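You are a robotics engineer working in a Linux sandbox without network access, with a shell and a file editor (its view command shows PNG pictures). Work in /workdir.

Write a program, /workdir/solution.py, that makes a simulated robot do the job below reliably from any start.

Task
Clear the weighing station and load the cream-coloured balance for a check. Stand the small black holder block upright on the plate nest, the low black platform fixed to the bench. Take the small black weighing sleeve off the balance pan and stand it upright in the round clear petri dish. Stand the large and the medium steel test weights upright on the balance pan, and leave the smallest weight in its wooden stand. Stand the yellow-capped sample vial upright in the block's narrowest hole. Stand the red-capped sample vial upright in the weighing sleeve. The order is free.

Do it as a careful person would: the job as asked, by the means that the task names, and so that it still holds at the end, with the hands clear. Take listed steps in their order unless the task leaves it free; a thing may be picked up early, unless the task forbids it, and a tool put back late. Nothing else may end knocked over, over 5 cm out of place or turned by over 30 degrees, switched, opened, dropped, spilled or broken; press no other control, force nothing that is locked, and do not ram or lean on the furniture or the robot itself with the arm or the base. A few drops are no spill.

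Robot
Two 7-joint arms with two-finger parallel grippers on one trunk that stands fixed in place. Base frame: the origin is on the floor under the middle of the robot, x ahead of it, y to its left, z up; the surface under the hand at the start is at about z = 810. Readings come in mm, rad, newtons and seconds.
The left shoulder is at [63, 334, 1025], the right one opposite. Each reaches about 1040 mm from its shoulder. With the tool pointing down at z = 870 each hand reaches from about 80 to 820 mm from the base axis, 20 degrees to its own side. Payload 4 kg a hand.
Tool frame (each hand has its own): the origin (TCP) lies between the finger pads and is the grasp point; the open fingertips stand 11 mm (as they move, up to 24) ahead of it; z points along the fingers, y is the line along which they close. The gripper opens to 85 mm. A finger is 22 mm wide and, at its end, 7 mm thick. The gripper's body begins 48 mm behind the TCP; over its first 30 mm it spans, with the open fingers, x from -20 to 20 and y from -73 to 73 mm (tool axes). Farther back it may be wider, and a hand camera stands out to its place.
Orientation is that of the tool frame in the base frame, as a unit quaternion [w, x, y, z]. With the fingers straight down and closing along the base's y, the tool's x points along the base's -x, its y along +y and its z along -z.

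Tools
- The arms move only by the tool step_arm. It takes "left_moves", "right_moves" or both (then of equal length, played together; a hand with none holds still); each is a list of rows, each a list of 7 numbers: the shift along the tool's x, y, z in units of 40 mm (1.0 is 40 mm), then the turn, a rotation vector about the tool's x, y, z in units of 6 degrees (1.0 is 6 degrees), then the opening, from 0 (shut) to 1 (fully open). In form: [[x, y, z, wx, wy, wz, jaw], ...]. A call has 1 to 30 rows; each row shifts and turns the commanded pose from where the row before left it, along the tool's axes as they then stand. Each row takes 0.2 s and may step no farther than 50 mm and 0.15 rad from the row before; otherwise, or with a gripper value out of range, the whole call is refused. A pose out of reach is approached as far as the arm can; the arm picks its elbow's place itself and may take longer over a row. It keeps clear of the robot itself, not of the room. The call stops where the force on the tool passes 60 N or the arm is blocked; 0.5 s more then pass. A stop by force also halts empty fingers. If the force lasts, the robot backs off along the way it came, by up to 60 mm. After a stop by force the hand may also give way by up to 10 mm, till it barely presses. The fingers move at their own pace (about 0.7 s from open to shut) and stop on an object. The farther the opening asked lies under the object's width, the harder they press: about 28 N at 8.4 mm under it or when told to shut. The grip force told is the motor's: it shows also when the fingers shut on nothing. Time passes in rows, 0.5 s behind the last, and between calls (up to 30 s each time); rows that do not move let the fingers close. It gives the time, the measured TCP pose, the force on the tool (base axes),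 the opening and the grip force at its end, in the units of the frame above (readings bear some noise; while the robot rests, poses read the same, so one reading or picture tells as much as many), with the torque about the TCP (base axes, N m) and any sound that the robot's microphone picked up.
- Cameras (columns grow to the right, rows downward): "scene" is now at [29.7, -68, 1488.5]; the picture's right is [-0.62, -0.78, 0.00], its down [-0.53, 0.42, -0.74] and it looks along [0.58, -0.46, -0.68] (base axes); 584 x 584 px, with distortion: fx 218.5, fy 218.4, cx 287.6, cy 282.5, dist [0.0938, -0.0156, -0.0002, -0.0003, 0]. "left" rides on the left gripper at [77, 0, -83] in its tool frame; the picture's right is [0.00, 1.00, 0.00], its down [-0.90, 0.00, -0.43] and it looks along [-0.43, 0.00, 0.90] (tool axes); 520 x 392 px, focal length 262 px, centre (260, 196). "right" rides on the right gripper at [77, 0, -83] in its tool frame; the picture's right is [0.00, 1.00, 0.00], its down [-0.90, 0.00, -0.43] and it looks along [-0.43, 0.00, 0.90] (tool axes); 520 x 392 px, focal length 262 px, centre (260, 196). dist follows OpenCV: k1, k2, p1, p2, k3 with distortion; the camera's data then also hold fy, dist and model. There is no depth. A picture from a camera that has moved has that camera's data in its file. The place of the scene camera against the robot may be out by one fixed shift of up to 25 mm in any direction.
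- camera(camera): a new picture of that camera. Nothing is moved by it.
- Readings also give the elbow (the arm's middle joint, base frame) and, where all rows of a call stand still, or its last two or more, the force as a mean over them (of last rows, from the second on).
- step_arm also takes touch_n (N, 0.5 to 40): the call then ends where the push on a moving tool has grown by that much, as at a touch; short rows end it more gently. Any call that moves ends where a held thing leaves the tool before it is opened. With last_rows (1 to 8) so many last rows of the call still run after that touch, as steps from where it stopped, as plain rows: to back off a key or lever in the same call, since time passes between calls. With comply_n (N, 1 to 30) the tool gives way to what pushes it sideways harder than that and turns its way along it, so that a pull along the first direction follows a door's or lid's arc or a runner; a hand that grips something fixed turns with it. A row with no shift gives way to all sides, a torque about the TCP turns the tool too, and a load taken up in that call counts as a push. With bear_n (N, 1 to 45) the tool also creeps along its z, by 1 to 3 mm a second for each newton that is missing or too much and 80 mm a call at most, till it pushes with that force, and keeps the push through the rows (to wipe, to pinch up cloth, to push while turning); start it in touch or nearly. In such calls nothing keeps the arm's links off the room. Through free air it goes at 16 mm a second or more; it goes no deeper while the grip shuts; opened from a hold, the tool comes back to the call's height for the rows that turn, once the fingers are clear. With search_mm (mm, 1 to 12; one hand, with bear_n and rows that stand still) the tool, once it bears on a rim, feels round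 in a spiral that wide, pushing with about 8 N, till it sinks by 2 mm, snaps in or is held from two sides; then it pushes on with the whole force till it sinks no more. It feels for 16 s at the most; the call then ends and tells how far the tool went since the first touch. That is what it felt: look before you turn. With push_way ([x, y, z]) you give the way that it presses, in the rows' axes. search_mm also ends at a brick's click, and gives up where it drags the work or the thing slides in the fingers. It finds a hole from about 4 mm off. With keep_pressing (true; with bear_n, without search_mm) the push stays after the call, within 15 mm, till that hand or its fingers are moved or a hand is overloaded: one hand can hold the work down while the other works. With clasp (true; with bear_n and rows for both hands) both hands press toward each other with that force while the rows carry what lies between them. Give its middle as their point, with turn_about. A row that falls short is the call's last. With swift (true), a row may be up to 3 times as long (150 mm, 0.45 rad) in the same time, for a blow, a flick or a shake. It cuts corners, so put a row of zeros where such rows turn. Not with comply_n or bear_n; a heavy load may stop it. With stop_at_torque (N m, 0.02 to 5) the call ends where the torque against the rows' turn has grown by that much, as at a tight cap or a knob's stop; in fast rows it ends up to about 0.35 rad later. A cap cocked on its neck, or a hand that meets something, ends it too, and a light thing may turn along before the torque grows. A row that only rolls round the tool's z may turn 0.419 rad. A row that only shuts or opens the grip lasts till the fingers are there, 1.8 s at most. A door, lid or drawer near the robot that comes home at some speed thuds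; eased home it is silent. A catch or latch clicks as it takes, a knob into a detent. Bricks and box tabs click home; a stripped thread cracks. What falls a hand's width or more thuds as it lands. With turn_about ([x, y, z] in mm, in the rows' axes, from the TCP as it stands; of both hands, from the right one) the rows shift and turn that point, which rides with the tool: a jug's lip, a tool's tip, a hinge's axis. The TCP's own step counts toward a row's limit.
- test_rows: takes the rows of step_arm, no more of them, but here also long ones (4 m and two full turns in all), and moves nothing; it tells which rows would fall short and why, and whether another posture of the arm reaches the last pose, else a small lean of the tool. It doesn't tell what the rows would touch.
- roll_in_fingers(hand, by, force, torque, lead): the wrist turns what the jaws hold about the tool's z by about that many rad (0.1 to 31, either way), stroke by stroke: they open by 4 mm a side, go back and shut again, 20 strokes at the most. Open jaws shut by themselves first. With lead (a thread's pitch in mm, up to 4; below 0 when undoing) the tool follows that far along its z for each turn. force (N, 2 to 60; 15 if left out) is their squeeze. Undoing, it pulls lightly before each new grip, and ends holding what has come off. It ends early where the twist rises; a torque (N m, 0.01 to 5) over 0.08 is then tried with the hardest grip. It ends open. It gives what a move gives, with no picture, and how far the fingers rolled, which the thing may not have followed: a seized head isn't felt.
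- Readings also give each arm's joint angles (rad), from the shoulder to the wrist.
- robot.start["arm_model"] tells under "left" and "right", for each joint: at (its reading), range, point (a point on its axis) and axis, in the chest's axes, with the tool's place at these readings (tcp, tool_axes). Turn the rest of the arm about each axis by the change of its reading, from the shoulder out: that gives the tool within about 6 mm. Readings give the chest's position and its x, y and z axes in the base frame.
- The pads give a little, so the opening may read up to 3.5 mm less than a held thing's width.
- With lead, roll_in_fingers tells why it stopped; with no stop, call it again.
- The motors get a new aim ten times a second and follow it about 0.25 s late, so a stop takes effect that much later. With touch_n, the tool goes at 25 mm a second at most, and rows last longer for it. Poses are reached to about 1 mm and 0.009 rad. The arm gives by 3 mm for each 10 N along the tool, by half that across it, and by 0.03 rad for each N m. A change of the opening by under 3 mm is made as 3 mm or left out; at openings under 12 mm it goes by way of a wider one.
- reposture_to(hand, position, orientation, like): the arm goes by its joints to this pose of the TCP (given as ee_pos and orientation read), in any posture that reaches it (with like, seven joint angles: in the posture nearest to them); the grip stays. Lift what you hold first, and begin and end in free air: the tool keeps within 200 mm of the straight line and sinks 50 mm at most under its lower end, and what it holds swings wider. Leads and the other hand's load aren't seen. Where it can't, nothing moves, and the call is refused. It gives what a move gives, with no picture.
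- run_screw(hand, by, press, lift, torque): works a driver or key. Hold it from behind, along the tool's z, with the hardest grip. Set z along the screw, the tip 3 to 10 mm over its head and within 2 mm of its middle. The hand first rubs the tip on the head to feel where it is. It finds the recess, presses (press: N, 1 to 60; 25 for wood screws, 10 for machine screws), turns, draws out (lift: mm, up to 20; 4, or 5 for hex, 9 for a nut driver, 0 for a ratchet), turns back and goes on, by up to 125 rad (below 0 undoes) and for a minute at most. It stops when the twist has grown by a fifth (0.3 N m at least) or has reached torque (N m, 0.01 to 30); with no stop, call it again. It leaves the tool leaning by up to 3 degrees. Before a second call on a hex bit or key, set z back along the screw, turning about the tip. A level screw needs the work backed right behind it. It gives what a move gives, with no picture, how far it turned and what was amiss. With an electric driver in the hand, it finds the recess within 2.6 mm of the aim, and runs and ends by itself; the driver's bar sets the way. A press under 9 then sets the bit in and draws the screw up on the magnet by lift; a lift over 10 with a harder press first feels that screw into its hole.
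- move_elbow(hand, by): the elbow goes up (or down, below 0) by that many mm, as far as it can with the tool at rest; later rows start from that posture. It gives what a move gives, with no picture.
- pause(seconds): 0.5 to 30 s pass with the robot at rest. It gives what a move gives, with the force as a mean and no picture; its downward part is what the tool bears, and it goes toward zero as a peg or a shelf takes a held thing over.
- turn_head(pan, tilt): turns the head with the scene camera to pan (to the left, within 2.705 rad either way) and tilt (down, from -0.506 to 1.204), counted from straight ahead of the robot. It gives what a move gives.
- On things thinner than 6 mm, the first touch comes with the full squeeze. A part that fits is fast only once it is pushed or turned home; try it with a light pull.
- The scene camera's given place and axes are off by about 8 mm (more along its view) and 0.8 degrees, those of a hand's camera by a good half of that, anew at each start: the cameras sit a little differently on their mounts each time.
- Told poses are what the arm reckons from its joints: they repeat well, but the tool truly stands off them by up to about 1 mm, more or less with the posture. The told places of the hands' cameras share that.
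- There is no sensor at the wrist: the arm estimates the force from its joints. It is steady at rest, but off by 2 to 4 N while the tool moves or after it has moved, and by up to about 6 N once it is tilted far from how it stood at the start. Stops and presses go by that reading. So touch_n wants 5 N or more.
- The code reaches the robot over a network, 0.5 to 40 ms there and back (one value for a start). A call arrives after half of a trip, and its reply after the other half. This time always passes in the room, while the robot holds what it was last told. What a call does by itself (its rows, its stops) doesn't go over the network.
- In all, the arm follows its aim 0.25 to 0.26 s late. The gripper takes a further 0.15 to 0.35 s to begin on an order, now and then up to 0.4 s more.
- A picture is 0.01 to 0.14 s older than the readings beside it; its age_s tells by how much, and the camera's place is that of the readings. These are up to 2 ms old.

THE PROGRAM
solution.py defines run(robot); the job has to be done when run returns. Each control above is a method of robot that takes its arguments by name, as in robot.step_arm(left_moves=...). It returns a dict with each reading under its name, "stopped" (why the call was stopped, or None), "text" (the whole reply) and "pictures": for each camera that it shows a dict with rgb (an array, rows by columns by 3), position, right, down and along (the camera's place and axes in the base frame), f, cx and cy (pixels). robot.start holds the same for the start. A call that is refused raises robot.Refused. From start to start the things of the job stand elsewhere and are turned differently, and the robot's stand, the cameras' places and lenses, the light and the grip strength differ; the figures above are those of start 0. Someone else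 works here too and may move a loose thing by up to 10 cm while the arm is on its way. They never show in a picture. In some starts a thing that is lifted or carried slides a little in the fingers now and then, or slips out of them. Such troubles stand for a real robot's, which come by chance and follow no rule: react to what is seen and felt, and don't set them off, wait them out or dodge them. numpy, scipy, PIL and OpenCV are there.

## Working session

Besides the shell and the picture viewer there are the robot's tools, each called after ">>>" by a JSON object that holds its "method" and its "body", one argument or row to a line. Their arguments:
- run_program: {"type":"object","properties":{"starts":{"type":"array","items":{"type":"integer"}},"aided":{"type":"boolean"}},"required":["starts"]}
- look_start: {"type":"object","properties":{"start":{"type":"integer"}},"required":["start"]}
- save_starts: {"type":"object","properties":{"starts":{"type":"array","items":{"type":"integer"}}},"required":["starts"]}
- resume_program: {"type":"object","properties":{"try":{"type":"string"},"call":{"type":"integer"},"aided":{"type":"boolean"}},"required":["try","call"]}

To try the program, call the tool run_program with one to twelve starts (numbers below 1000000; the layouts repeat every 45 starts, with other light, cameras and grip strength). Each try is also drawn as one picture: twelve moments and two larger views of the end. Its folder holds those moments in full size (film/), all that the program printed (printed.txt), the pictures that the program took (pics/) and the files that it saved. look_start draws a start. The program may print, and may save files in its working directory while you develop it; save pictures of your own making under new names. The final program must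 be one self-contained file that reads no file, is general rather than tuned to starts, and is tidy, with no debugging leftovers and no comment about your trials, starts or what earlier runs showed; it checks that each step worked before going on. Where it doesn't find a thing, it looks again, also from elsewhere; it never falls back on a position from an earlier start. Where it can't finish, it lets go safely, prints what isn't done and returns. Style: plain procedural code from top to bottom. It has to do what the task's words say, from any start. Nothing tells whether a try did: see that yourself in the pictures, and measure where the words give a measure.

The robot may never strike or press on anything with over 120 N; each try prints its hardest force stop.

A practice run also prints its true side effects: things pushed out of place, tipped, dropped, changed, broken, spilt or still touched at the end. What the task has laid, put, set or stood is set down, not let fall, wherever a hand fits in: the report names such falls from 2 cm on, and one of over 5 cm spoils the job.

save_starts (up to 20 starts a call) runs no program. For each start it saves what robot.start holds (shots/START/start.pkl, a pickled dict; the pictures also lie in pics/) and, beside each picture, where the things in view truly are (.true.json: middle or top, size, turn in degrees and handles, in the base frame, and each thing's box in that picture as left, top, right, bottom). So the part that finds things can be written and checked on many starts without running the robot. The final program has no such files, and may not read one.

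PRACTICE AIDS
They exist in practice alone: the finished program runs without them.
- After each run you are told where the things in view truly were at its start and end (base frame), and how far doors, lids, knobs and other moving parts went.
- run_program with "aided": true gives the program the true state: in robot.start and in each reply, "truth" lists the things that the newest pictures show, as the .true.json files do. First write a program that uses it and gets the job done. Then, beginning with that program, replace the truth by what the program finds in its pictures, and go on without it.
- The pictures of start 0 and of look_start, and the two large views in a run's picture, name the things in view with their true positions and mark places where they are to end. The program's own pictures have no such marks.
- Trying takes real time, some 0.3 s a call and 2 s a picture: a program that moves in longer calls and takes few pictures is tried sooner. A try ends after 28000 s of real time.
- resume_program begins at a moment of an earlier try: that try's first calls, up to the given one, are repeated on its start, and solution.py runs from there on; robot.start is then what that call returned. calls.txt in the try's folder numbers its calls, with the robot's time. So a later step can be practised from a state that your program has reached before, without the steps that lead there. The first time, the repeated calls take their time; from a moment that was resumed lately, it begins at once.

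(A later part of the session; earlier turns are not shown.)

```bash
cd /workdir && cat src/40_move.py; cat dev/sum.sh
```

```text
# ---------------------------------------------------------------- moving

def tool_frame(hand):
    w, x, y, z = state["reading"][hand + "_orientation"]
    return np.array(state["reading"][hand + "_ee_pos"]), Rotation.from_quat([x, y, z, w]).as_matrix()


def pose_now(hand):
    at, axes = tool_frame(hand)
    heading = np.degrees(np.arctan2(axes[0, 1], -axes[1, 1]))
    heading = state["heading"][hand] + wrap(heading - state["heading"][hand])
    return np.r_[at, heading, np.degrees(np.arctan2(axes[2, 0], -axes[2, 2]))]


def finger_gap(hand):
    return state["reading"][hand + "_finger_gap"]


def load_of(hand):
    """Points around what the hand holds, in the tool frame, or None."""
    return state["held"]["load"] if state["held"] and state["held"]["hand"] == hand else None


def command(control, **arguments):
    """Give the robot an order; True if it was neither refused nor stopped."""
    try:
        state["reading"] = getattr(state["robot"], control)(**arguments)
    except state["robot"].Refused:
        return False
    return not state["reading"]["stopped"]


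def play(hand, rows, **options):
    rows = [[float(value) for value in (*row, state["gap"][hand] / OPEN)] for row in rows]
    return all(command("step_arm", **{hand + "_moves": rows[first:first + 30]}, **options) for first in range(0, len(rows), 30))


def steer(hand, poses, **options):
    """Take the tool through these poses, each in as few rows as it can."""
    (at, axes), rows = tool_frame(hand), []
    for pose in poses:
        shift, turn = pose[:3] - at, Rotation.from_matrix(axes.T @ axes_at(pose)).as_rotvec()
        count = 1 + int(max(np.linalg.norm(shift) / 48, np.linalg.norm(turn) / 0.14))
        for _ in range(count):
            rows.append(np.r_[shift @ axes / 40, np.degrees(turn) / 6] / count)
            axes = axes @ Rotation.from_rotvec(turn / count).as_matrix()
        at = pose[:3]
    return play(hand, rows, **options)


def move(hand, pose, step=36.0, rest=0, **options):
    """Go straight to the pose; True if the hand got there."""
    went = steer(hand, [*between(pose_now(hand), pose, step, 7.0)] + [pose] * rest, **options)
    state["heading"][hand] = pose[3] if went else pose_now(hand)[3]
    return went and np.abs(pose_now(hand) - pose).max() < 7


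def move_exactly(hand, pose):
    went = move(hand, pose, step=15, rest=2)
    for _ in range(3):
        if went and apart(pose_now(hand), pose) > 0.35:
            went = move(hand, pose, rest=2)
    return went


def set_fingers(hand, gap):
    if gap != state["gap"][hand]:
        state["gap"][hand] = gap
        play(hand, [np.zeros(6)] * 4)


def still_held(hand):
    """Whether the fingers, once they have had time to shut further, are still kept apart by the load."""
    if state["reading"]["stopped"]:
        play(hand, [np.zeros(6)] * 4)
    return finger_gap(hand) > 5


def wound_up(hand):
    joints = np.array(state["reading"][hand + "_joint angles"])
    plain = posture(hand, pose_now(hand))[2]
    return abs(joints - plain)[[0, 2]].max() > 1.2 or plain[5] > 0.5 and abs(joints - plain)[[4, 6]].max() > 1.6


def straighten_arm(hand):
    """Bring an arm that stands high above the room back to its plain elbow-up posture."""
    pose = pose_now(hand)
    x, y, z, w = Rotation.from_matrix(axes_at(pose)).as_quat()
    command("reposture_to", hand=hand, position=pose[:3].tolist(), orientation=[w, x, y, z], like=posture(hand, pose)[2].tolist())


def raise_elbow(hand):
    sunk = posture(hand, pose_now(hand))[0][2] - state["reading"][hand + "_elbow"][2]
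    if sunk > 30:
        command("move_elbow", hand=hand, by=float(sunk))


def follow(hand, goal):
    corners = route(hand, pose_now(hand), goal, finger_gap(hand), load_of(hand))
    for pose in corners or []:
        if not move(hand, pose):
            return False
        raise_elbow(hand)
    return corners is not None


def high_pose(hand, direction, radius=500.0, tilt=10.0):
    return np.r_[shoulder(hand)[:2] + turned([radius, 0], direction), HIGH, direction, tilt]


def swing(hand, goal):
    """Go round the shoulder, above everything in the room."""
    start = bearing(hand, pose_now(hand))
    arc = bearing(hand, goal) - start
    for share in np.linspace(0, 1, 2 + int(abs(arc) / 50))[1:-1]:
        move(hand, high_pose(hand, start + share * arc), step=45)
    return move(hand, goal, step=45)


def rise_high(hand):
    for _ in range(4):
        pose = pose_now(hand)
        if pose[2] > HIGH - 15 or follow(hand, high_pose(hand, bearing(hand, pose))):
            return True
        move(hand, shifted(pose_now(hand), up=40), step=10)
    return False


def park(hand):
    if not state["parked"][hand] and rise_high(hand):
        swing(hand, high_pose(hand, 75.0 * SIDE[hand]))
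        if wound_up(hand):
            straighten_arm(hand)
        state["parked"][hand] = True


def travel(hand, goal):
    """Take a hand to a pose by a free path, with the other arm out of the way."""
    park("left" if hand == "right" else "right")
    if state["parked"][hand]:
        state["parked"][hand] = False
        swing(hand, high_pose(hand, bearing(hand, goal)))
    loaded = load_of(hand) is not None
    if (loaded or not wound_up(hand)) and follow(hand, goal):
        return True
    if loaded and not still_held(hand) or not rise_high(hand):
        return False
    straighten_arm(hand)
    return follow(hand, goal)


#!/bin/bash
# compact summary of runs: dev/sum.sh 020
for d in /workdir/runs/$1_start*; do echo "== $(basename $d): $(tail -2 $d/printed.txt | tr '\n' ' ' | cut -c1-200)"
grep -E '^## .*(> carry|> forget|FAILED|NO ROUTE|hook_in False|pick_up False|straighten)|Traceback|REFUSED' $d/log.txt | sed -E 's/^## (t[0-9]+) p[0-9]+ /\1 /; s/ pick \[.*cost/ c/; s/ gap .*//; s/> carry //; s/final True//; s/final False/ASIDE/' | cut -c1-60 | tr '\n' ';'; echo; done
```

```bash
cd /workdir && python3 - <<'E'
import ast,collections
src=open('solution.py').read(); t=ast.parse(src)
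defs=[n.name for n in t.body if isinstance(n,ast.FunctionDef)]
cons=[x.id for n in t.body if isinstance(n,ast.Assign) for tg in n.targets for x in ast.walk(tg) if isinstance(x,ast.Name)]
use=collections.Counter(n.id for n in ast.walk(t) if isinstance(n,ast.Name) and isinstance(n.ctx,ast.Load))
print('unused',[d for d in defs+cons if not use[d]]); print('dups',[d for d,c in collections.Counter(defs).items() if c>1])
for f in ast.walk(t):
    if isinstance(f,ast.FunctionDef):
        st={n.id for n in ast.walk(f) if isinstance(n,ast.Name) and isinstance(n.ctx,ast.Store)}|{a.arg for a in f.args.args}
        ld={n.id for n in ast.walk(f) if isinstance(n,ast.Name) and isinstance(n.ctx,ast.Load)}
        if st-ld-{'_'}: print(f.name,st-ld-{'_'})
print(max(map(len,src.splitlines())))
E
grep -n "print\|open(\|truth\|import " solution.py; cp solution.py dev/final_2.py
```

```text
unused ['run']
dups []
150
14:import cv2
15:import numpy as np
16:from scipy.optimize import least_squares
17:from scipy.spatial.transform import Rotation
1559:        print("Nothing is done: the weighing station was not found.")
1576:    print("Not done: " + "; ".join(undone) + "." if undone else "Everything is in its place.")
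```

>>> {"method": "run_program", "body": {
  "starts": [45024,45025,45028,45030,45031,45032,45033,45034,45035,45036]
}}

```text
start 45024: the program ran to its end; ended at 570 s after 325 calls; force stops 0; side effects: none; picture: runs/042_start45024/film.png
truly, at the start (base frame, mm): vial holder block middle [446.0, -311.0, 836.0], turned 107.0 degrees; plate nest top [396.0, -716.0, 839.0], turned 0.0 degrees; weighing sleeve top [721.0, -246.0, 871.0], turned 108.0 degrees; petri dish top [551.0, -632.0, 814.0], turned -143.0 degrees; hundred gram test weight middle [300.0, -494.0, 829.0], turned 116.0 degrees; weighing pan top [692.0, -253.0, 868.0], turned 0.0 degrees; fifty gram test weight middle [256.0, -266.0, 825.0], turned -29.0 degrees; sample vial middle [519.0, -928.0, 833.0], turned -132.0 degrees; holder block narrow hole top [437.0, -327.0, 835.0], turned 107.0 degrees; sample vial middle [452.0, -367.0, 833.0], turned 113.0 degrees; glass vial middle [387.0, -599.0, 962.0], turned 30.0 degrees; vial cap middle [484.0, -193.0, 946.0], turned -114.0 degrees; vial cap middle [464.0, -193.0, 946.0], turned -89.0 degrees; vial cap middle [484.0, -213.0, 946.0], turned -136.0 degrees; vial cap middle [444.0, -193.0, 946.0], turned -58.0 degrees; glass vial middle [484.0, -193.0, 926.0], turned -114.0 degrees
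truly, at the end (base frame, mm): vial holder block middle [398.0, -714.0, 865.0], turned 132.0 degrees; plate nest top [396.0, -716.0, 839.0], turned 0.0 degrees; weighing sleeve top [552.0, -633.0, 817.0], turned 60.0 degrees; petri dish top [551.0, -632.0, 814.0], turned -143.0 degrees; hundred gram test weight middle [709.0, -261.0, 887.0], turned 167.0 degrees; weighing pan top [692.0, -253.0, 867.0], turned 0.0 degrees; fifty gram test weight middle [674.0, -241.0, 882.0], turned 40.0 degrees; sample vial middle [396.0, -732.0, 887.0], turned -170.0 degrees; holder block narrow hole top [396.0, -732.0, 864.0], turned 132.0 degrees; sample vial middle [551.0, -633.0, 840.0], turned 166.0 degrees; emergency stop middle [85.0, -719.0, 899.0], slid to 0.0 (shut 0.0, open 6.0); clamp valve middle [82.0, -795.0, 862.0], turned to 0.0 degrees (shut 0.0, open 90.0); glass vial middle [387.0, -599.0, 962.0], turned 30.0 degrees; air pump switch middle [22.0, -795.0, 862.0], turned to 0.0 degrees (shut 0.0, open 90.0); sample vial middle [190.0, -915.0, 836.0], turned -12.0 degrees; sample vial middle [230.0, -915.0, 836.0], turned 19.0 degrees
truly, parts that move: rear clamp jaw slides from -1 (shut) to 3 (open) mm: -1.1 at the start, -1.1 to -1.1 on the way, -1.1 at the end; front clamp jaw slides from -1 (shut) to 3 (open) mm: -1.1 at the start, -1.1 to -1.1 on the way, -1.1 at the end; emergency stop slides from 0 (shut) to 6 (open) mm: 0 at the start, 0 to 0 on the way, 0 at the end; clamp valve turns from 0 (shut) to 90 (open) degrees: 0 at the start, 0 to 0 on the way, 0 at the end; air pump switch turns from 0 (shut) to 90 (open) degrees: 0 at the start, 0 to 0 on the way, 0 at the end; balance calibrate key slides from 0 (shut) to 2 (open) mm: -0 at the start,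 -0 to -0 on the way, -0 at the end; balance tare key slides from 0 (shut) to 2 (open) mm: -0 at the start, -0 to -0 on the way, -0 at the end; balance power key slides from 0 (shut) to 2 (open) mm: -0 at the start, -0 to -0 on the way, -0 at the end
Everything is in its place.

start 45025: the program ran to its end; ended at 592 s after 336 calls; force stops 0; side effects: none; picture: runs/042_start45025/film.png
truly, at the start (base frame, mm): vial holder block middle [720.0, -398.0, 836.0], turned -65.0 degrees; plate nest top [346.0, -716.0, 839.0], turned 0.0 degrees; weighing sleeve top [660.0, -263.0, 871.0], turned -40.0 degrees; petri dish top [441.0, -815.0, 814.0], turned 83.0 degrees; hundred gram test weight middle [198.0, -489.0, 829.0], turned 2.0 degrees; weighing pan top [642.0, -253.0, 868.0], turned 0.0 degrees; fifty gram test weight middle [283.0, -506.0, 825.0], turned -38.0 degrees; sample vial middle [643.0, -557.0, 833.0], turned 63.0 degrees; holder block narrow hole top [727.0, -381.0, 835.0], turned -65.0 degrees; sample vial middle [351.0, -411.0, 833.0], turned -144.0 degrees; glass vial middle [337.0, -599.0, 962.0], turned 30.0 degrees; rear clamp jaw middle [337.0, -577.0, 925.0], slid to -1.1 (shut -1.0, open 3.0); front clamp jaw middle [337.0, -620.0, 925.0], slid to -1.1 (shut -1.0, open 3.0); vial cap middle [434.0, -193.0, 946.0], turned -114.0 degrees; vial cap middle [414.0, -193.0, 946.0], turned -89.0 degrees; glass vial middle [434.0, -193.0, 926.0], turned -114.0 degrees
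truly, at the end (base frame, mm): vial holder block middle [349.0, -716.0, 865.0], turned -134.0 degrees; plate nest top [346.0, -716.0, 839.0], turned 0.0 degrees; weighing sleeve top [441.0, -815.0, 817.0], turned -8.0 degrees; petri dish top [441.0, -815.0, 814.0], turned 83.0 degrees; hundred gram test weight middle [659.0, -241.0, 887.0], turned 110.0 degrees; weighing pan top [642.0, -253.0, 867.0], turned 0.0 degrees; fifty gram test weight middle [624.0, -241.0, 882.0], turned 52.0 degrees; sample vial middle [367.0, -716.0, 887.0], turned 103.0 degrees; holder block narrow hole top [367.0, -716.0, 864.0], turned -134.0 degrees; sample vial middle [441.0, -815.0, 840.0], turned -101.0 degrees; emergency stop middle [35.0, -719.0, 899.0], slid to 0.0 (shut 0.0, open 6.0); glass vial middle [337.0, -599.0, 962.0], turned 30.0 degrees; front clamp jaw middle [337.0, -620.0, 925.0], slid to -1.1 (shut -1.0, open 3.0); clamp valve middle [32.0, -795.0, 862.0], turned to 0.0 degrees (shut 0.0, open 90.0); sample vial middle [180.0, -915.0, 836.0], turned 19.0 degrees; sample vial middle [140.0, -915.0, 836.0], turned -12.0 degrees
truly, parts that move: rear clamp jaw slides from -1 (shut) to 3 (open) mm: -1.1 at the start, -1.1 to -1.1 on the way, -1.1 at the end; front clamp jaw slides from -1 (shut) to 3 (open) mm: -1.1 at the start, -1.1 to -1.1 on the way, -1.1 at the end; emergency stop slides from 0 (shut) to 6 (open) mm: 0 at the start, 0 to 0 on the way, 0 at the end; clamp valve turns from 0 (shut) to 90 (open) degrees: 0 at the start, 0 to 0 on the way, 0 at the end; balance tare key slides from 0 (shut) to 2 (open) mm: -0 at the start, -0 to -0 on the way, -0 at the end; balance power key slides from 0 (shut) to 2 (open) mm: -0 at the start, -0 to -0 on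 the way, -0 at the end; balance calibrate key slides from 0 (shut) to 2 (open) mm: -0 at the start, -0 to -0 on the way, -0 at the end
Everything is in its place.

start 45028: the program ran to its end; ended at 1500 s after 910 calls; force stops 0; side effects: weight tipped; picture: runs/042_start45028/film.png
truly, at the start (base frame, mm): vial holder block middle [818.0, 57.0, 836.0], turned 103.0 degrees; plate nest top [822.0, -190.0, 839.0], turned 45.0 degrees; weighing sleeve top [694.0, 318.0, 871.0], turned -160.0 degrees; petri dish top [995.0, 157.0, 814.0], turned -166.0 degrees; hundred gram test weight middle [357.0, 90.0, 829.0], turned -117.0 degrees; weighing pan top [704.0, 346.0, 868.0], turned 45.0 degrees; fifty gram test weight middle [508.0, -49.0, 825.0], turned 180.0 degrees; sample vial middle [919.0, 50.0, 833.0], turned -33.0 degrees; holder block narrow hole top [808.0, 42.0, 835.0], turned 103.0 degrees; sample vial middle [586.0, -125.0, 833.0], turned -2.0 degrees; vial cap middle [457.0, 184.0, 946.0], turned -150.0 degrees; vial cap middle [443.0, 170.0, 946.0], turned 15.0 degrees; vial cap middle [471.0, 198.0, 946.0], turned -8.0 degrees; vial cap middle [486.0, 213.0, 946.0], turned -13.0 degrees; vial cap middle [458.0, 156.0, 946.0], turned 34.0 degrees; vial cap middle [500.0, 227.0, 946.0], turned -44.0 degrees
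truly, at the end (base frame, mm): vial holder block middle [821.0, -189.0, 865.0], turned 140.0 degrees; plate nest top [822.0, -190.0, 839.0], turned 45.0 degrees; weighing sleeve top [998.0, 156.0, 817.0], turned 106.0 degrees; petri dish top [995.0, 157.0, 814.0], turned -166.0 degrees; hundred gram test weight middle [313.0, 123.0, 821.0], turned -147.0 degrees; weighing pan top [704.0, 346.0, 868.0], turned 45.0 degrees; fifty gram test weight middle [722.0, 353.0, 883.0], turned -108.0 degrees; sample vial middle [822.0, -207.0, 887.0], turned 2.0 degrees; holder block narrow hole top [822.0, -207.0, 864.0], turned 140.0 degrees; sample vial middle [998.0, 156.0, 840.0], turned 86.0 degrees; barrier belt middle [181.0, 819.0, 929.0], its own corners [[-121.0, 1111.0, 905.0], [482.0, 527.0, 905.0], [482.0, 527.0, 955.0], [-121.0, 1111.0, 955.0]], 8% lying open; barrier belt middle [402.0, 1087.0, 929.0], its own corners [[120.0, 1358.0, 905.0], [683.0, 816.0, 905.0], [683.0, 816.0, 955.0], [120.0, 1358.0, 955.0]], 8% lying open
truly, parts that move: emergency stop slides from 0 (shut) to 6 (open) mm: 0 at the start, 0 to 0 on the way, 0 at the end; shaker run key slides from 0 (shut) to 2 (open) mm: -0 at the start, -0 to -0 on the way, -0 at the end; clamp valve turns from 0 (shut) to 90 (open) degrees: 0 at the start, 0 to 0 on the way, 0 at the end; air pump switch turns from 0 (shut) to 90 (open) degrees: 0 at the start, 0 to 0 on the way, 0 at the end; shaker heat dial turns from -60 (shut) to 60 (open) degrees: -60 at the start, -60 to -60 on the way, -60 at the end; front clamp jaw slides from -1 (shut) to 3 (open) mm: -1.1 at the start, -1.1 to -1.1 on the way, -1.1 at the end; mains switch turns from 0 (shut) to 90 (open) degrees: 90 at the start, 90 to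 90 on the way, 90 at the end; shaker speed dial turns from -60 (shut) to 60 (open) degrees: -60 at the start, -60 to -60 on the way, -60 at the end
Not done: large weight is not in its place.

start 45030: the program ran to its end; ended at 555 s after 332 calls; force stops 0; side effects: none; picture: runs/042_start45030/film.png
truly, at the start (base frame, mm): vial holder block middle [874.0, -77.0, 836.0], turned 31.0 degrees; plate nest top [822.0, -261.0, 839.0], turned 45.0 degrees; weighing sleeve top [704.0, 275.0, 871.0], turned 45.0 degrees; petri dish top [916.0, 58.0, 814.0], turned -24.0 degrees; hundred gram test weight middle [593.0, 51.0, 829.0], turned 12.0 degrees; weighing pan top [704.0, 275.0, 868.0], turned 45.0 degrees; fifty gram test weight middle [410.0, 20.0, 825.0], turned 95.0 degrees; sample vial middle [955.0, -294.0, 833.0], turned -125.0 degrees; holder block narrow hole top [856.0, -71.0, 835.0], turned 31.0 degrees; sample vial middle [630.0, 25.0, 833.0], turned 153.0 degrees; vial cap middle [471.0, 128.0, 946.0], turned -8.0 degrees; vial cap middle [457.0, 114.0, 946.0], turned -150.0 degrees; vial cap middle [486.0, 142.0, 946.0], turned -13.0 degrees; vial cap middle [443.0, 100.0, 946.0], turned 15.0 degrees; vial cap middle [500.0, 156.0, 946.0], turned -44.0 degrees; vial cap middle [514.0, 170.0, 946.0], turned -69.0 degrees
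truly, at the end (base frame, mm): vial holder block middle [821.0, -261.0, 865.0], turned 44.0 degrees; plate nest top [822.0, -261.0, 839.0], turned 45.0 degrees; weighing sleeve top [916.0, 59.0, 817.0], turned -9.0 degrees; petri dish top [916.0, 58.0, 814.0], turned -24.0 degrees; hundred gram test weight middle [682.0, 270.0, 887.0], turned 23.0 degrees; weighing pan top [704.0, 275.0, 867.0], turned 45.0 degrees; fifty gram test weight middle [723.0, 282.0, 882.0], turned 78.0 degrees; sample vial middle [803.0, -260.0, 887.0], turned -102.0 degrees; holder block narrow hole top [803.0, -260.0, 864.0], turned 44.0 degrees; sample vial middle [916.0, 59.0, 840.0], turned 103.0 degrees; barrier belt middle [181.0, 748.0, 929.0], its own corners [[-121.0, 1040.0, 905.0], [482.0, 457.0, 905.0], [482.0, 457.0, 955.0], [-121.0, 1040.0, 955.0]], 8% lying open; barrier belt middle [401.0, 1016.0, 929.0], its own corners [[120.0, 1288.0, 905.0], [683.0, 745.0, 905.0], [683.0, 745.0, 955.0], [120.0, 1288.0, 955.0]], 8% lying open
truly, parts that move: rear clamp jaw slides from -1 (shut) to 3 (open) mm: -1.1 at the start, -1.1 to -1.1 on the way, -1.1 at the end; emergency stop slides from 0 (shut) to 6 (open) mm: 0 at the start, 0 to 0 on the way, 0 at the end; shaker run key slides from 0 (shut) to 2 (open) mm: -0 at the start, -0 to -0 on the way, -0 at the end; shaker heat dial turns from -60 (shut) to 60 (open) degrees: -60 at the start, -60 to -60 on the way, -60 at the end; air pump switch turns from 0 (shut) to 90 (open) degrees: 0 at the start, 0 to 0 on the way, 0 at the end; shaker speed dial turns from -60 (shut) to 60 (open) degrees: -60 at the start, -60 to -60 on the way, -60 at the end; mains switch turns from 0 (shut) to 90 (open) degrees: 90 at the start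, 90 to 90 on the way, 90 at the end; front clamp jaw slides from -1 (shut) to 3 (open) mm: -1.1 at the start, -1.1 to -1.1 on the way, -1.1 at the end
Everything is in its place.

start 45031: the program ran to its end; ended at 583 s after 334 calls; force stops 0; side effects: none; picture: runs/042_start45031/film.png
truly, at the start (base frame, mm): vial holder block middle [900.0, 100.0, 836.0], turned -172.0 degrees; plate nest top [786.0, -226.0, 839.0], turned 45.0 degrees; weighing sleeve top [666.0, 286.0, 871.0], turned 121.0 degrees; petri dish top [827.0, -105.0, 814.0], turned 92.0 degrees; hundred gram test weight middle [656.0, -240.0, 829.0], turned -59.0 degrees; weighing pan top [668.0, 310.0, 868.0], turned 45.0 degrees; fifty gram test weight middle [469.0, -100.0, 825.0], turned 88.0 degrees; sample vial middle [962.0, -31.0, 833.0], turned 60.0 degrees; holder block narrow hole top [914.0, 88.0, 835.0], turned -172.0 degrees; sample vial middle [448.0, -49.0, 833.0], turned 134.0 degrees; vial cap middle [451.0, 177.0, 946.0], turned -13.0 degrees; vial cap middle [436.0, 163.0, 946.0], turned -8.0 degrees; vial cap middle [465.0, 192.0, 946.0], turned -44.0 degrees; vial cap middle [422.0, 149.0, 946.0], turned -150.0 degrees; vial cap middle [478.0, 206.0, 946.0], turned -69.0 degrees; vial cap middle [408.0, 135.0, 946.0], turned 15.0 degrees
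truly, at the end (base frame, mm): vial holder block middle [787.0, -223.0, 865.0], turned -113.0 degrees; plate nest top [786.0, -226.0, 839.0], turned 45.0 degrees; weighing sleeve top [828.0, -104.0, 817.0], turned 33.0 degrees; petri dish top [827.0, -105.0, 814.0], turned 92.0 degrees; hundred gram test weight middle [689.0, 317.0, 887.0], turned 3.0 degrees; weighing pan top [668.0, 310.0, 867.0], turned 45.0 degrees; fifty gram test weight middle [650.0, 306.0, 882.0], turned 152.0 degrees; sample vial middle [804.0, -216.0, 887.0], turned 91.0 degrees; holder block narrow hole top [804.0, -216.0, 864.0], turned -113.0 degrees; sample vial middle [828.0, -104.0, 840.0], turned 45.0 degrees; barrier belt middle [145.0, 784.0, 929.0], its own corners [[-156.0, 1075.0, 905.0], [447.0, 492.0, 905.0], [447.0, 492.0, 955.0], [-156.0, 1075.0, 955.0]], 8% lying open; barrier belt middle [366.0, 1052.0, 929.0], its own corners [[84.0, 1323.0, 905.0], [648.0, 781.0, 905.0], [648.0, 781.0, 955.0], [84.0, 1323.0, 955.0]], 8% lying open; mains switch middle [442.0, -684.0, 862.0], turned to 90.0 degrees (shut 0.0, open 90.0)
truly, parts that move: emergency stop slides from 0 (shut) to 6 (open) mm: 0 at the start, 0 to 0 on the way, 0 at the end; clamp valve turns from 0 (shut) to 90 (open) degrees: 0 at the start, 0 to 0 on the way, 0 at the end; front clamp jaw slides from -1 (shut) to 3 (open) mm: -1.1 at the start, -1.1 to -1.1 on the way, -1.1 at the end; shaker run key slides from 0 (shut) to 2 (open) mm: -0 at the start, -0 to -0 on the way, -0 at the end; mains switch turns from 0 (shut) to 90 (open) degrees: 90 at the start, 90 to 90 on the way, 90 at the end; shaker speed dial turns from -60 (shut) to 60 (open) degrees: -60 at the start, -60 to -60 on the way, -60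 at the end; shaker heat dial turns from -60 (shut) to 60 (open) degrees: -60 at the start, -60 to -60 on the way, -60 at the end; air pump switch turns from 0 (shut) to 90 (open) degrees: 0 at the start, 0 to 0 on the way, 0 at the end
Everything is in its place.

start 45032: the program ran to its end; ended at 522 s after 309 calls; force stops 0; side effects: none; picture: runs/042_start45032/film.png
truly, at the start (base frame, mm): vial holder block middle [494.0, -651.0, 836.0], turned 78.0 degrees; plate nest top [396.0, -716.0, 839.0], turned 0.0 degrees; weighing sleeve top [717.0, -268.0, 871.0], turned -116.0 degrees; petri dish top [736.0, -760.0, 814.0], turned 114.0 degrees; hundred gram test weight middle [296.0, -466.0, 829.0], turned -142.0 degrees; weighing pan top [692.0, -253.0, 868.0], turned 0.0 degrees; fifty gram test weight middle [354.0, -513.0, 825.0], turned -40.0 degrees; sample vial middle [627.0, -894.0, 833.0], turned 77.0 degrees; holder block narrow hole top [478.0, -660.0, 835.0], turned 78.0 degrees; sample vial middle [438.0, -382.0, 833.0], turned -112.0 degrees; vial cap middle [484.0, -193.0, 946.0], turned -114.0 degrees; vial cap middle [464.0, -193.0, 946.0], turned -89.0 degrees; glass vial middle [387.0, -599.0, 962.0], turned 30.0 degrees; vial cap middle [484.0, -213.0, 946.0], turned -136.0 degrees; glass vial middle [484.0, -193.0, 926.0], turned -114.0 degrees; vial cap middle [444.0, -193.0, 946.0], turned -58.0 degrees
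truly, at the end (base frame, mm): vial holder block middle [397.0, -714.0, 865.0], turned 132.0 degrees; plate nest top [396.0, -716.0, 839.0], turned 0.0 degrees; weighing sleeve top [735.0, -762.0, 817.0], turned -92.0 degrees; petri dish top [736.0, -760.0, 814.0], turned 114.0 degrees; hundred gram test weight middle [711.0, -263.0, 887.0], turned -90.0 degrees; weighing pan top [692.0, -253.0, 867.0], turned 0.0 degrees; fifty gram test weight middle [674.0, -242.0, 882.0], turned -90.0 degrees; sample vial middle [395.0, -733.0, 887.0], turned 31.0 degrees; holder block narrow hole top [395.0, -732.0, 864.0], turned 132.0 degrees; sample vial middle [735.0, -762.0, 840.0], turned 174.0 degrees; emergency stop middle [85.0, -719.0, 899.0], slid to 0.0 (shut 0.0, open 6.0); clamp valve middle [82.0, -795.0, 862.0], turned to 0.0 degrees (shut 0.0, open 90.0); glass vial middle [387.0, -599.0, 962.0], turned 30.0 degrees; air pump switch middle [22.0, -795.0, 862.0], turned to 0.0 degrees (shut 0.0, open 90.0); sample vial middle [190.0, -915.0, 836.0], turned -12.0 degrees; sample vial middle [230.0, -915.0, 836.0], turned 19.0 degrees
truly, parts that move: rear clamp jaw slides from -1 (shut) to 3 (open) mm: -1.1 at the start, -1.1 to -1.1 on the way, -1.1 at the end; front clamp jaw slides from -1 (shut) to 3 (open) mm: -1.1 at the start, -1.1 to -1.1 on the way, -1.1 at the end; emergency stop slides from 0 (shut) to 6 (open) mm: 0 at the start, 0 to 0 on the way, 0 at the end; clamp valve turns from 0 (shut) to 90 (open) degrees: 0 at the start, 0 to 0 on the way, 0 at the end; air pump switch turns from 0 (shut) to 90 (open) degrees: 0 at the start, 0 to 0 on the way, 0 at the end; balance calibrate key slides from 0 (shut) to 2 (open) mm: -0 at the start, -0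 to -0 on the way, -0 at the end; balance tare key slides from 0 (shut) to 2 (open) mm: -0 at the start, -0 to -0 on the way, -0 at the end; balance power key slides from 0 (shut) to 2 (open) mm: -0 at the start, -0 to -0 on the way, -0 at the end
Everything is in its place.

start 45033: the program ran to its end; ended at 579 s after 346 calls; force stops 0; side effects: none; picture: runs/042_start45033/film.png
truly, at the start (base frame, mm): vial holder block middle [737.0, -393.0, 836.0], turned 58.0 degrees; plate nest top [396.0, -716.0, 839.0], turned 0.0 degrees; weighing sleeve top [682.0, -233.0, 871.0], turned 169.0 degrees; petri dish top [671.0, -815.0, 814.0], turned -16.0 degrees; hundred gram test weight middle [357.0, -356.0, 829.0], turned -10.0 degrees; weighing pan top [692.0, -253.0, 868.0], turned 0.0 degrees; fifty gram test weight middle [256.0, -474.0, 825.0], turned -46.0 degrees; sample vial middle [524.0, -872.0, 833.0], turned 28.0 degrees; holder block narrow hole top [719.0, -396.0, 835.0], turned 58.0 degrees; sample vial middle [563.0, -349.0, 833.0], turned -90.0 degrees; vial cap middle [484.0, -193.0, 946.0], turned -114.0 degrees; vial cap middle [464.0, -193.0, 946.0], turned -89.0 degrees; glass vial middle [484.0, -193.0, 926.0], turned -114.0 degrees; vial cap middle [444.0, -193.0, 946.0], turned -58.0 degrees; vial cap middle [484.0, -213.0, 946.0], turned -136.0 degrees; glass vial middle [464.0, -193.0, 926.0], turned -89.0 degrees
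truly, at the end (base frame, mm): vial holder block middle [399.0, -715.0, 865.0], turned -2.0 degrees; plate nest top [396.0, -716.0, 839.0], turned 0.0 degrees; weighing sleeve top [673.0, -815.0, 817.0], turned 92.0 degrees; petri dish top [671.0, -815.0, 814.0], turned -16.0 degrees; hundred gram test weight middle [673.0, -242.0, 887.0], turned -157.0 degrees; weighing pan top [692.0, -253.0, 867.0], turned 0.0 degrees; fifty gram test weight middle [709.0, -260.0, 882.0], turned 18.0 degrees; sample vial middle [386.0, -701.0, 887.0], turned 78.0 degrees; holder block narrow hole top [386.0, -701.0, 864.0], turned -2.0 degrees; emergency stop middle [85.0, -719.0, 899.0], slid to 0.0 (shut 0.0, open 6.0); clamp valve middle [82.0, -795.0, 862.0], turned to 0.0 degrees (shut 0.0, open 90.0); air pump switch middle [22.0, -795.0, 862.0], turned to 0.0 degrees (shut 0.0, open 90.0); glass vial middle [387.0, -599.0, 962.0], turned 30.0 degrees; sample vial middle [190.0, -915.0, 836.0], turned -12.0 degrees; sample vial middle [230.0, -915.0, 836.0], turned 19.0 degrees; front clamp jaw middle [387.0, -620.0, 925.0], slid to -1.1 (shut -1.0, open 3.0)
truly, parts that move: rear clamp jaw slides from -1 (shut) to 3 (open) mm: -1.1 at the start, -1.1 to -1.1 on the way, -1.1 at the end; front clamp jaw slides from -1 (shut) to 3 (open) mm: -1.1 at the start, -1.1 to -1.1 on the way, -1.1 at the end; emergency stop slides from 0 (shut) to 6 (open) mm: 0 at the start, 0 to 0 on the way, 0 at the end; clamp valve turns from 0 (shut) to 90 (open) degrees: 0 at the start, 0 to 0 on the way, 0 at the end; air pump switch turns from 0 (shut) to 90 (open) degrees: 0 at the start, 0 to 0 on the way, 0 at the end; balance power key slides from 0 (shut) to 2 (open) mm: -0 at the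 start, -0 to -0 on the way, -0 at the end; balance calibrate key slides from 0 (shut) to 2 (open) mm: -0 at the start, -0 to -0 on the way, -0 at the end; balance tare key slides from 0 (shut) to 2 (open) mm: -0 at the start, -0 to -0 on the way, -0 at the end
Everything is in its place.

start 45034: the program ran to its end; ended at 558 s after 327 calls; force stops 0; side effects: none; picture: runs/042_start45034/film.png
truly, at the start (base frame, mm): vial holder block middle [705.0, 1.0, 836.0], turned 177.0 degrees; plate nest top [786.0, -296.0, 839.0], turned 45.0 degrees; weighing sleeve top [663.0, 220.0, 871.0], turned 37.0 degrees; petri dish top [906.0, -57.0, 814.0], turned 121.0 degrees; hundred gram test weight middle [579.0, -32.0, 829.0], turned 146.0 degrees; weighing pan top [668.0, 240.0, 868.0], turned 45.0 degrees; fifty gram test weight middle [504.0, -91.0, 825.0], turned 134.0 degrees; sample vial middle [960.0, -155.0, 833.0], turned 159.0 degrees; holder block narrow hole top [717.0, -14.0, 835.0], turned 177.0 degrees; sample vial middle [699.0, 78.0, 833.0], turned -41.0 degrees; vial cap middle [478.0, 135.0, 946.0], turned -69.0 degrees; vial cap middle [465.0, 121.0, 946.0], turned -44.0 degrees; vial cap middle [451.0, 107.0, 946.0], turned -13.0 degrees; vial cap middle [436.0, 92.0, 946.0], turned -8.0 degrees; vial cap middle [493.0, 121.0, 946.0], turned -91.0 degrees; vial cap middle [422.0, 78.0, 946.0], turned -150.0 degrees
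truly, at the end (base frame, mm): vial holder block middle [786.0, -295.0, 865.0], turned 174.0 degrees; plate nest top [786.0, -296.0, 839.0], turned 45.0 degrees; weighing sleeve top [908.0, -59.0, 817.0], turned 50.0 degrees; petri dish top [907.0, -57.0, 814.0], turned 121.0 degrees; hundred gram test weight middle [688.0, 247.0, 887.0], turned 164.0 degrees; weighing pan top [668.0, 240.0, 867.0], turned 45.0 degrees; fifty gram test weight middle [663.0, 223.0, 882.0], turned 98.0 degrees; sample vial middle [797.0, -310.0, 887.0], turned -171.0 degrees; holder block narrow hole top [798.0, -310.0, 864.0], turned 174.0 degrees; sample vial middle [908.0, -59.0, 840.0], turned -104.0 degrees; barrier belt middle [145.0, 713.0, 929.0], its own corners [[-156.0, 1005.0, 905.0], [447.0, 421.0, 905.0], [447.0, 421.0, 955.0], [-156.0, 1005.0, 955.0]], 8% lying open; barrier belt middle [366.0, 981.0, 929.0], its own corners [[84.0, 1252.0, 905.0], [648.0, 710.0, 905.0], [648.0, 710.0, 955.0], [84.0, 1252.0, 955.0]], 8% lying open; mains switch middle [442.0, -755.0, 862.0], turned to 90.0 degrees (shut 0.0, open 90.0)
truly, parts that move: emergency stop slides from 0 (shut) to 6 (open) mm: 0 at the start, 0 to 0 on the way, 0 at the end; shaker run key slides from 0 (shut) to 2 (open) mm: -0 at the start, -0 to -0 on the way, -0 at the end; air pump switch turns from 0 (shut) to 90 (open) degrees: 0 at the start, 0 to 0 on the way, 0 at the end; clamp valve turns from 0 (shut) to 90 (open) degrees: 0 at the start, 0 to 0 on the way, 0 at the end; shaker heat dial turns from -60 (shut) to 60 (open) degrees: -60 at the start, -60 to -60 on the way, -60 at the end; shaker speed dial turns from -60 (shut) to 60 (open) degrees: -60 at the start, -60 to -60 on the way, -60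 at the end; mains switch turns from 0 (shut) to 90 (open) degrees: 90 at the start, 90 to 90 on the way, 90 at the end; front clamp jaw slides from -1 (shut) to 3 (open) mm: -1.1 at the start, -1.1 to -1.1 on the way, -1.1 at the end
Everything is in its place.

start 45035: the program ran to its end; ended at 1489 s after 862 calls; force stops 0; side effects: weight tipped; picture: runs/042_start45035/film.png
truly, at the start (base frame, mm): vial holder block middle [877.0, 144.0, 836.0], turned 15.0 degrees; plate nest top [751.0, -261.0, 839.0], turned 45.0 degrees; weighing sleeve top [641.0, 279.0, 871.0], turned -104.0 degrees; petri dish top [843.0, -13.0, 814.0], turned -142.0 degrees; hundred gram test weight middle [356.0, -48.0, 829.0], turned -28.0 degrees; weighing pan top [633.0, 275.0, 868.0], turned 45.0 degrees; fifty gram test weight middle [300.0, -16.0, 825.0], turned -133.0 degrees; sample vial middle [987.0, -140.0, 833.0], turned 88.0 degrees; holder block narrow hole top [861.0, 154.0, 835.0], turned 15.0 degrees; sample vial middle [689.0, 49.0, 833.0], turned 96.0 degrees; vial cap middle [443.0, 170.0, 946.0], turned -69.0 degrees; vial cap middle [429.0, 156.0, 946.0], turned -44.0 degrees; vial cap middle [415.0, 142.0, 946.0], turned -13.0 degrees; vial cap middle [458.0, 156.0, 946.0], turned -91.0 degrees; vial cap middle [401.0, 128.0, 946.0], turned -8.0 degrees; vial cap middle [472.0, 142.0, 946.0], turned -120.0 degrees
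truly, at the end (base frame, mm): vial holder block middle [750.0, -259.0, 865.0], turned 76.0 degrees; plate nest top [751.0, -261.0, 839.0], turned 45.0 degrees; weighing sleeve top [845.0, -10.0, 817.0], turned -121.0 degrees; petri dish top [843.0, -13.0, 814.0], turned -142.0 degrees; hundred gram test weight middle [652.0, 282.0, 887.0], turned -33.0 degrees; weighing pan top [633.0, 275.0, 867.0], turned 45.0 degrees; fifty gram test weight middle [594.0, 234.0, 855.0], turned 132.0 degrees; sample vial middle [734.0, -268.0, 887.0], turned 141.0 degrees; holder block narrow hole top [734.0, -268.0, 864.0], turned 76.0 degrees; sample vial middle [845.0, -11.0, 840.0], turned 56.0 degrees; barrier belt middle [110.0, 748.0, 929.0], its own corners [[-191.0, 1040.0, 905.0], [412.0, 457.0, 905.0], [412.0, 457.0, 955.0], [-191.0, 1040.0, 955.0]], 8% lying open; barrier belt middle [331.0, 1016.0, 929.0], its own corners [[49.0, 1288.0, 905.0], [612.0, 745.0, 905.0], [612.0, 745.0, 955.0], [49.0, 1288.0, 955.0]], 8% lying open; mains switch middle [407.0, -720.0, 862.0], turned to 90.0 degrees (shut 0.0, open 90.0); shaker speed dial middle [450.0, -675.0, 862.0], turned to -60.0 degrees (shut -60.0, open 60.0)
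truly, parts that move: emergency stop slides from 0 (shut) to 6 (open) mm: 0 at the start, 0 to 0 on the way, 0 at the end; front clamp jaw slides from -1 (shut) to 3 (open) mm: -1.1 at the start, -1.1 to -1.1 on the way, -1.1 at the end; rear clamp jaw slides from -1 (shut) to 3 (open) mm: -1.1 at the start, -1.1 to -1.1 on the way, -1.1 at the end; shaker run key slides from 0 (shut) to 2 (open) mm: -0 at the start, -0 to -0 on the way, -0 at the end; shaker speed dial turns from -60 (shut) to 60 (open) degrees: -60 at the start, -60 to -60 on the way, -60 at the end; shaker heat dial turns from -60 (shut) to 60 (open) degrees: -60 at the start, -60 to -60 on the way, -60 at the end; mains switch turns from 0 (shut) to 90 (open) degrees: 90 at the start, 90 to 90 on the way, 90 at the end; clamp valve turns from 0 (shut) to 90 (open) degrees: 0 at the start, 0 to 0 on the way, 0 at the end
Not done: medium weight is not in its place.

start 45036: the program ran to its end; ended at 839 s after 472 calls; force stops 0; side effects: none; picture: runs/042_start45036/film.png
truly, at the start (base frame, mm): vial holder block middle [615.0, -475.0, 836.0], turned 63.0 degrees; plate nest top [396.0, -716.0, 839.0], turned 0.0 degrees; weighing sleeve top [669.0, -270.0, 871.0], turned 102.0 degrees; petri dish top [604.0, -729.0, 814.0], turned 22.0 degrees; hundred gram test weight middle [291.0, -216.0, 829.0], turned -14.0 degrees; weighing pan top [692.0, -253.0, 868.0], turned 0.0 degrees; fifty gram test weight middle [446.0, -318.0, 825.0], turned 73.0 degrees; sample vial middle [591.0, -950.0, 833.0], turned 48.0 degrees; holder block narrow hole top [597.0, -480.0, 835.0], turned 63.0 degrees; sample vial middle [329.0, -504.0, 833.0], turned -98.0 degrees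; glass vial middle [387.0, -599.0, 962.0], turned 30.0 degrees; rear clamp jaw middle [387.0, -577.0, 925.0], slid to -1.1 (shut -1.0, open 3.0); front clamp jaw middle [387.0, -620.0, 925.0], slid to -1.1 (shut -1.0, open 3.0); vial cap middle [484.0, -193.0, 946.0], turned -114.0 degrees; vial cap middle [464.0, -193.0, 946.0], turned -89.0 degrees; vial cap middle [484.0, -213.0, 946.0], turned -136.0 degrees
truly, at the end (base frame, mm): vial holder block middle [400.0, -715.0, 865.0], turned 42.0 degrees; plate nest top [396.0, -716.0, 839.0], turned 0.0 degrees; weighing sleeve top [603.0, -729.0, 817.0], turned 71.0 degrees; petri dish top [604.0, -729.0, 814.0], turned 22.0 degrees; hundred gram test weight middle [674.0, -241.0, 887.0], turned 103.0 degrees; weighing pan top [692.0, -253.0, 867.0], turned 0.0 degrees; fifty gram test weight middle [711.0, -259.0, 882.0], turned -141.0 degrees; sample vial middle [381.0, -713.0, 887.0], turned 88.0 degrees; holder block narrow hole top [381.0, -713.0, 864.0], turned 42.0 degrees; sample vial middle [603.0, -729.0, 840.0], turned -31.0 degrees; emergency stop middle [85.0, -719.0, 899.0], slid to 0.0 (shut 0.0, open 6.0); clamp valve middle [82.0, -795.0, 862.0], turned to 0.0 degrees (shut 0.0, open 90.0); air pump switch middle [22.0, -795.0, 862.0], turned to 0.0 degrees (shut 0.0, open 90.0); glass vial middle [387.0, -599.0, 962.0], turned 30.0 degrees; sample vial middle [190.0, -915.0, 836.0], turned -12.0 degrees; sample vial middle [230.0, -915.0, 836.0], turned 19.0 degrees
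truly, parts that move: rear clamp jaw slides from -1 (shut) to 3 (open) mm: -1.1 at the start, -1.1 to -1.1 on the way, -1.1 at the end; front clamp jaw slides from -1 (shut) to 3 (open) mm: -1.1 at the start, -1.1 to -1.1 on the way, -1.1 at the end; emergency stop slides from 0 (shut) to 6 (open) mm: 0 at the start, 0 to 0 on the way, 0 at the end; clamp valve turns from 0 (shut) to 90 (open) degrees: 0 at the start, 0 to 0 on the way, 0 at the end; air pump switch turns from 0 (shut) to 90 (open) degrees: 0 at the start, 0 to 0 on the way, 0 at the end; balance calibrate key slides from 0 (shut) to 2 (open) mm: -0 at the start, -0 to -0 on the way, -0 at the end; balance tare key slides from 0 (shut) to 2 (open) mm: -0 at the start, -0 to -0 on the way, -0 at the end; balance power key slides from 0 (shut) to 2 (open) mm: -0 at the start, -0 to -0 on the way, -0 at the end
Everything is in its place.
```

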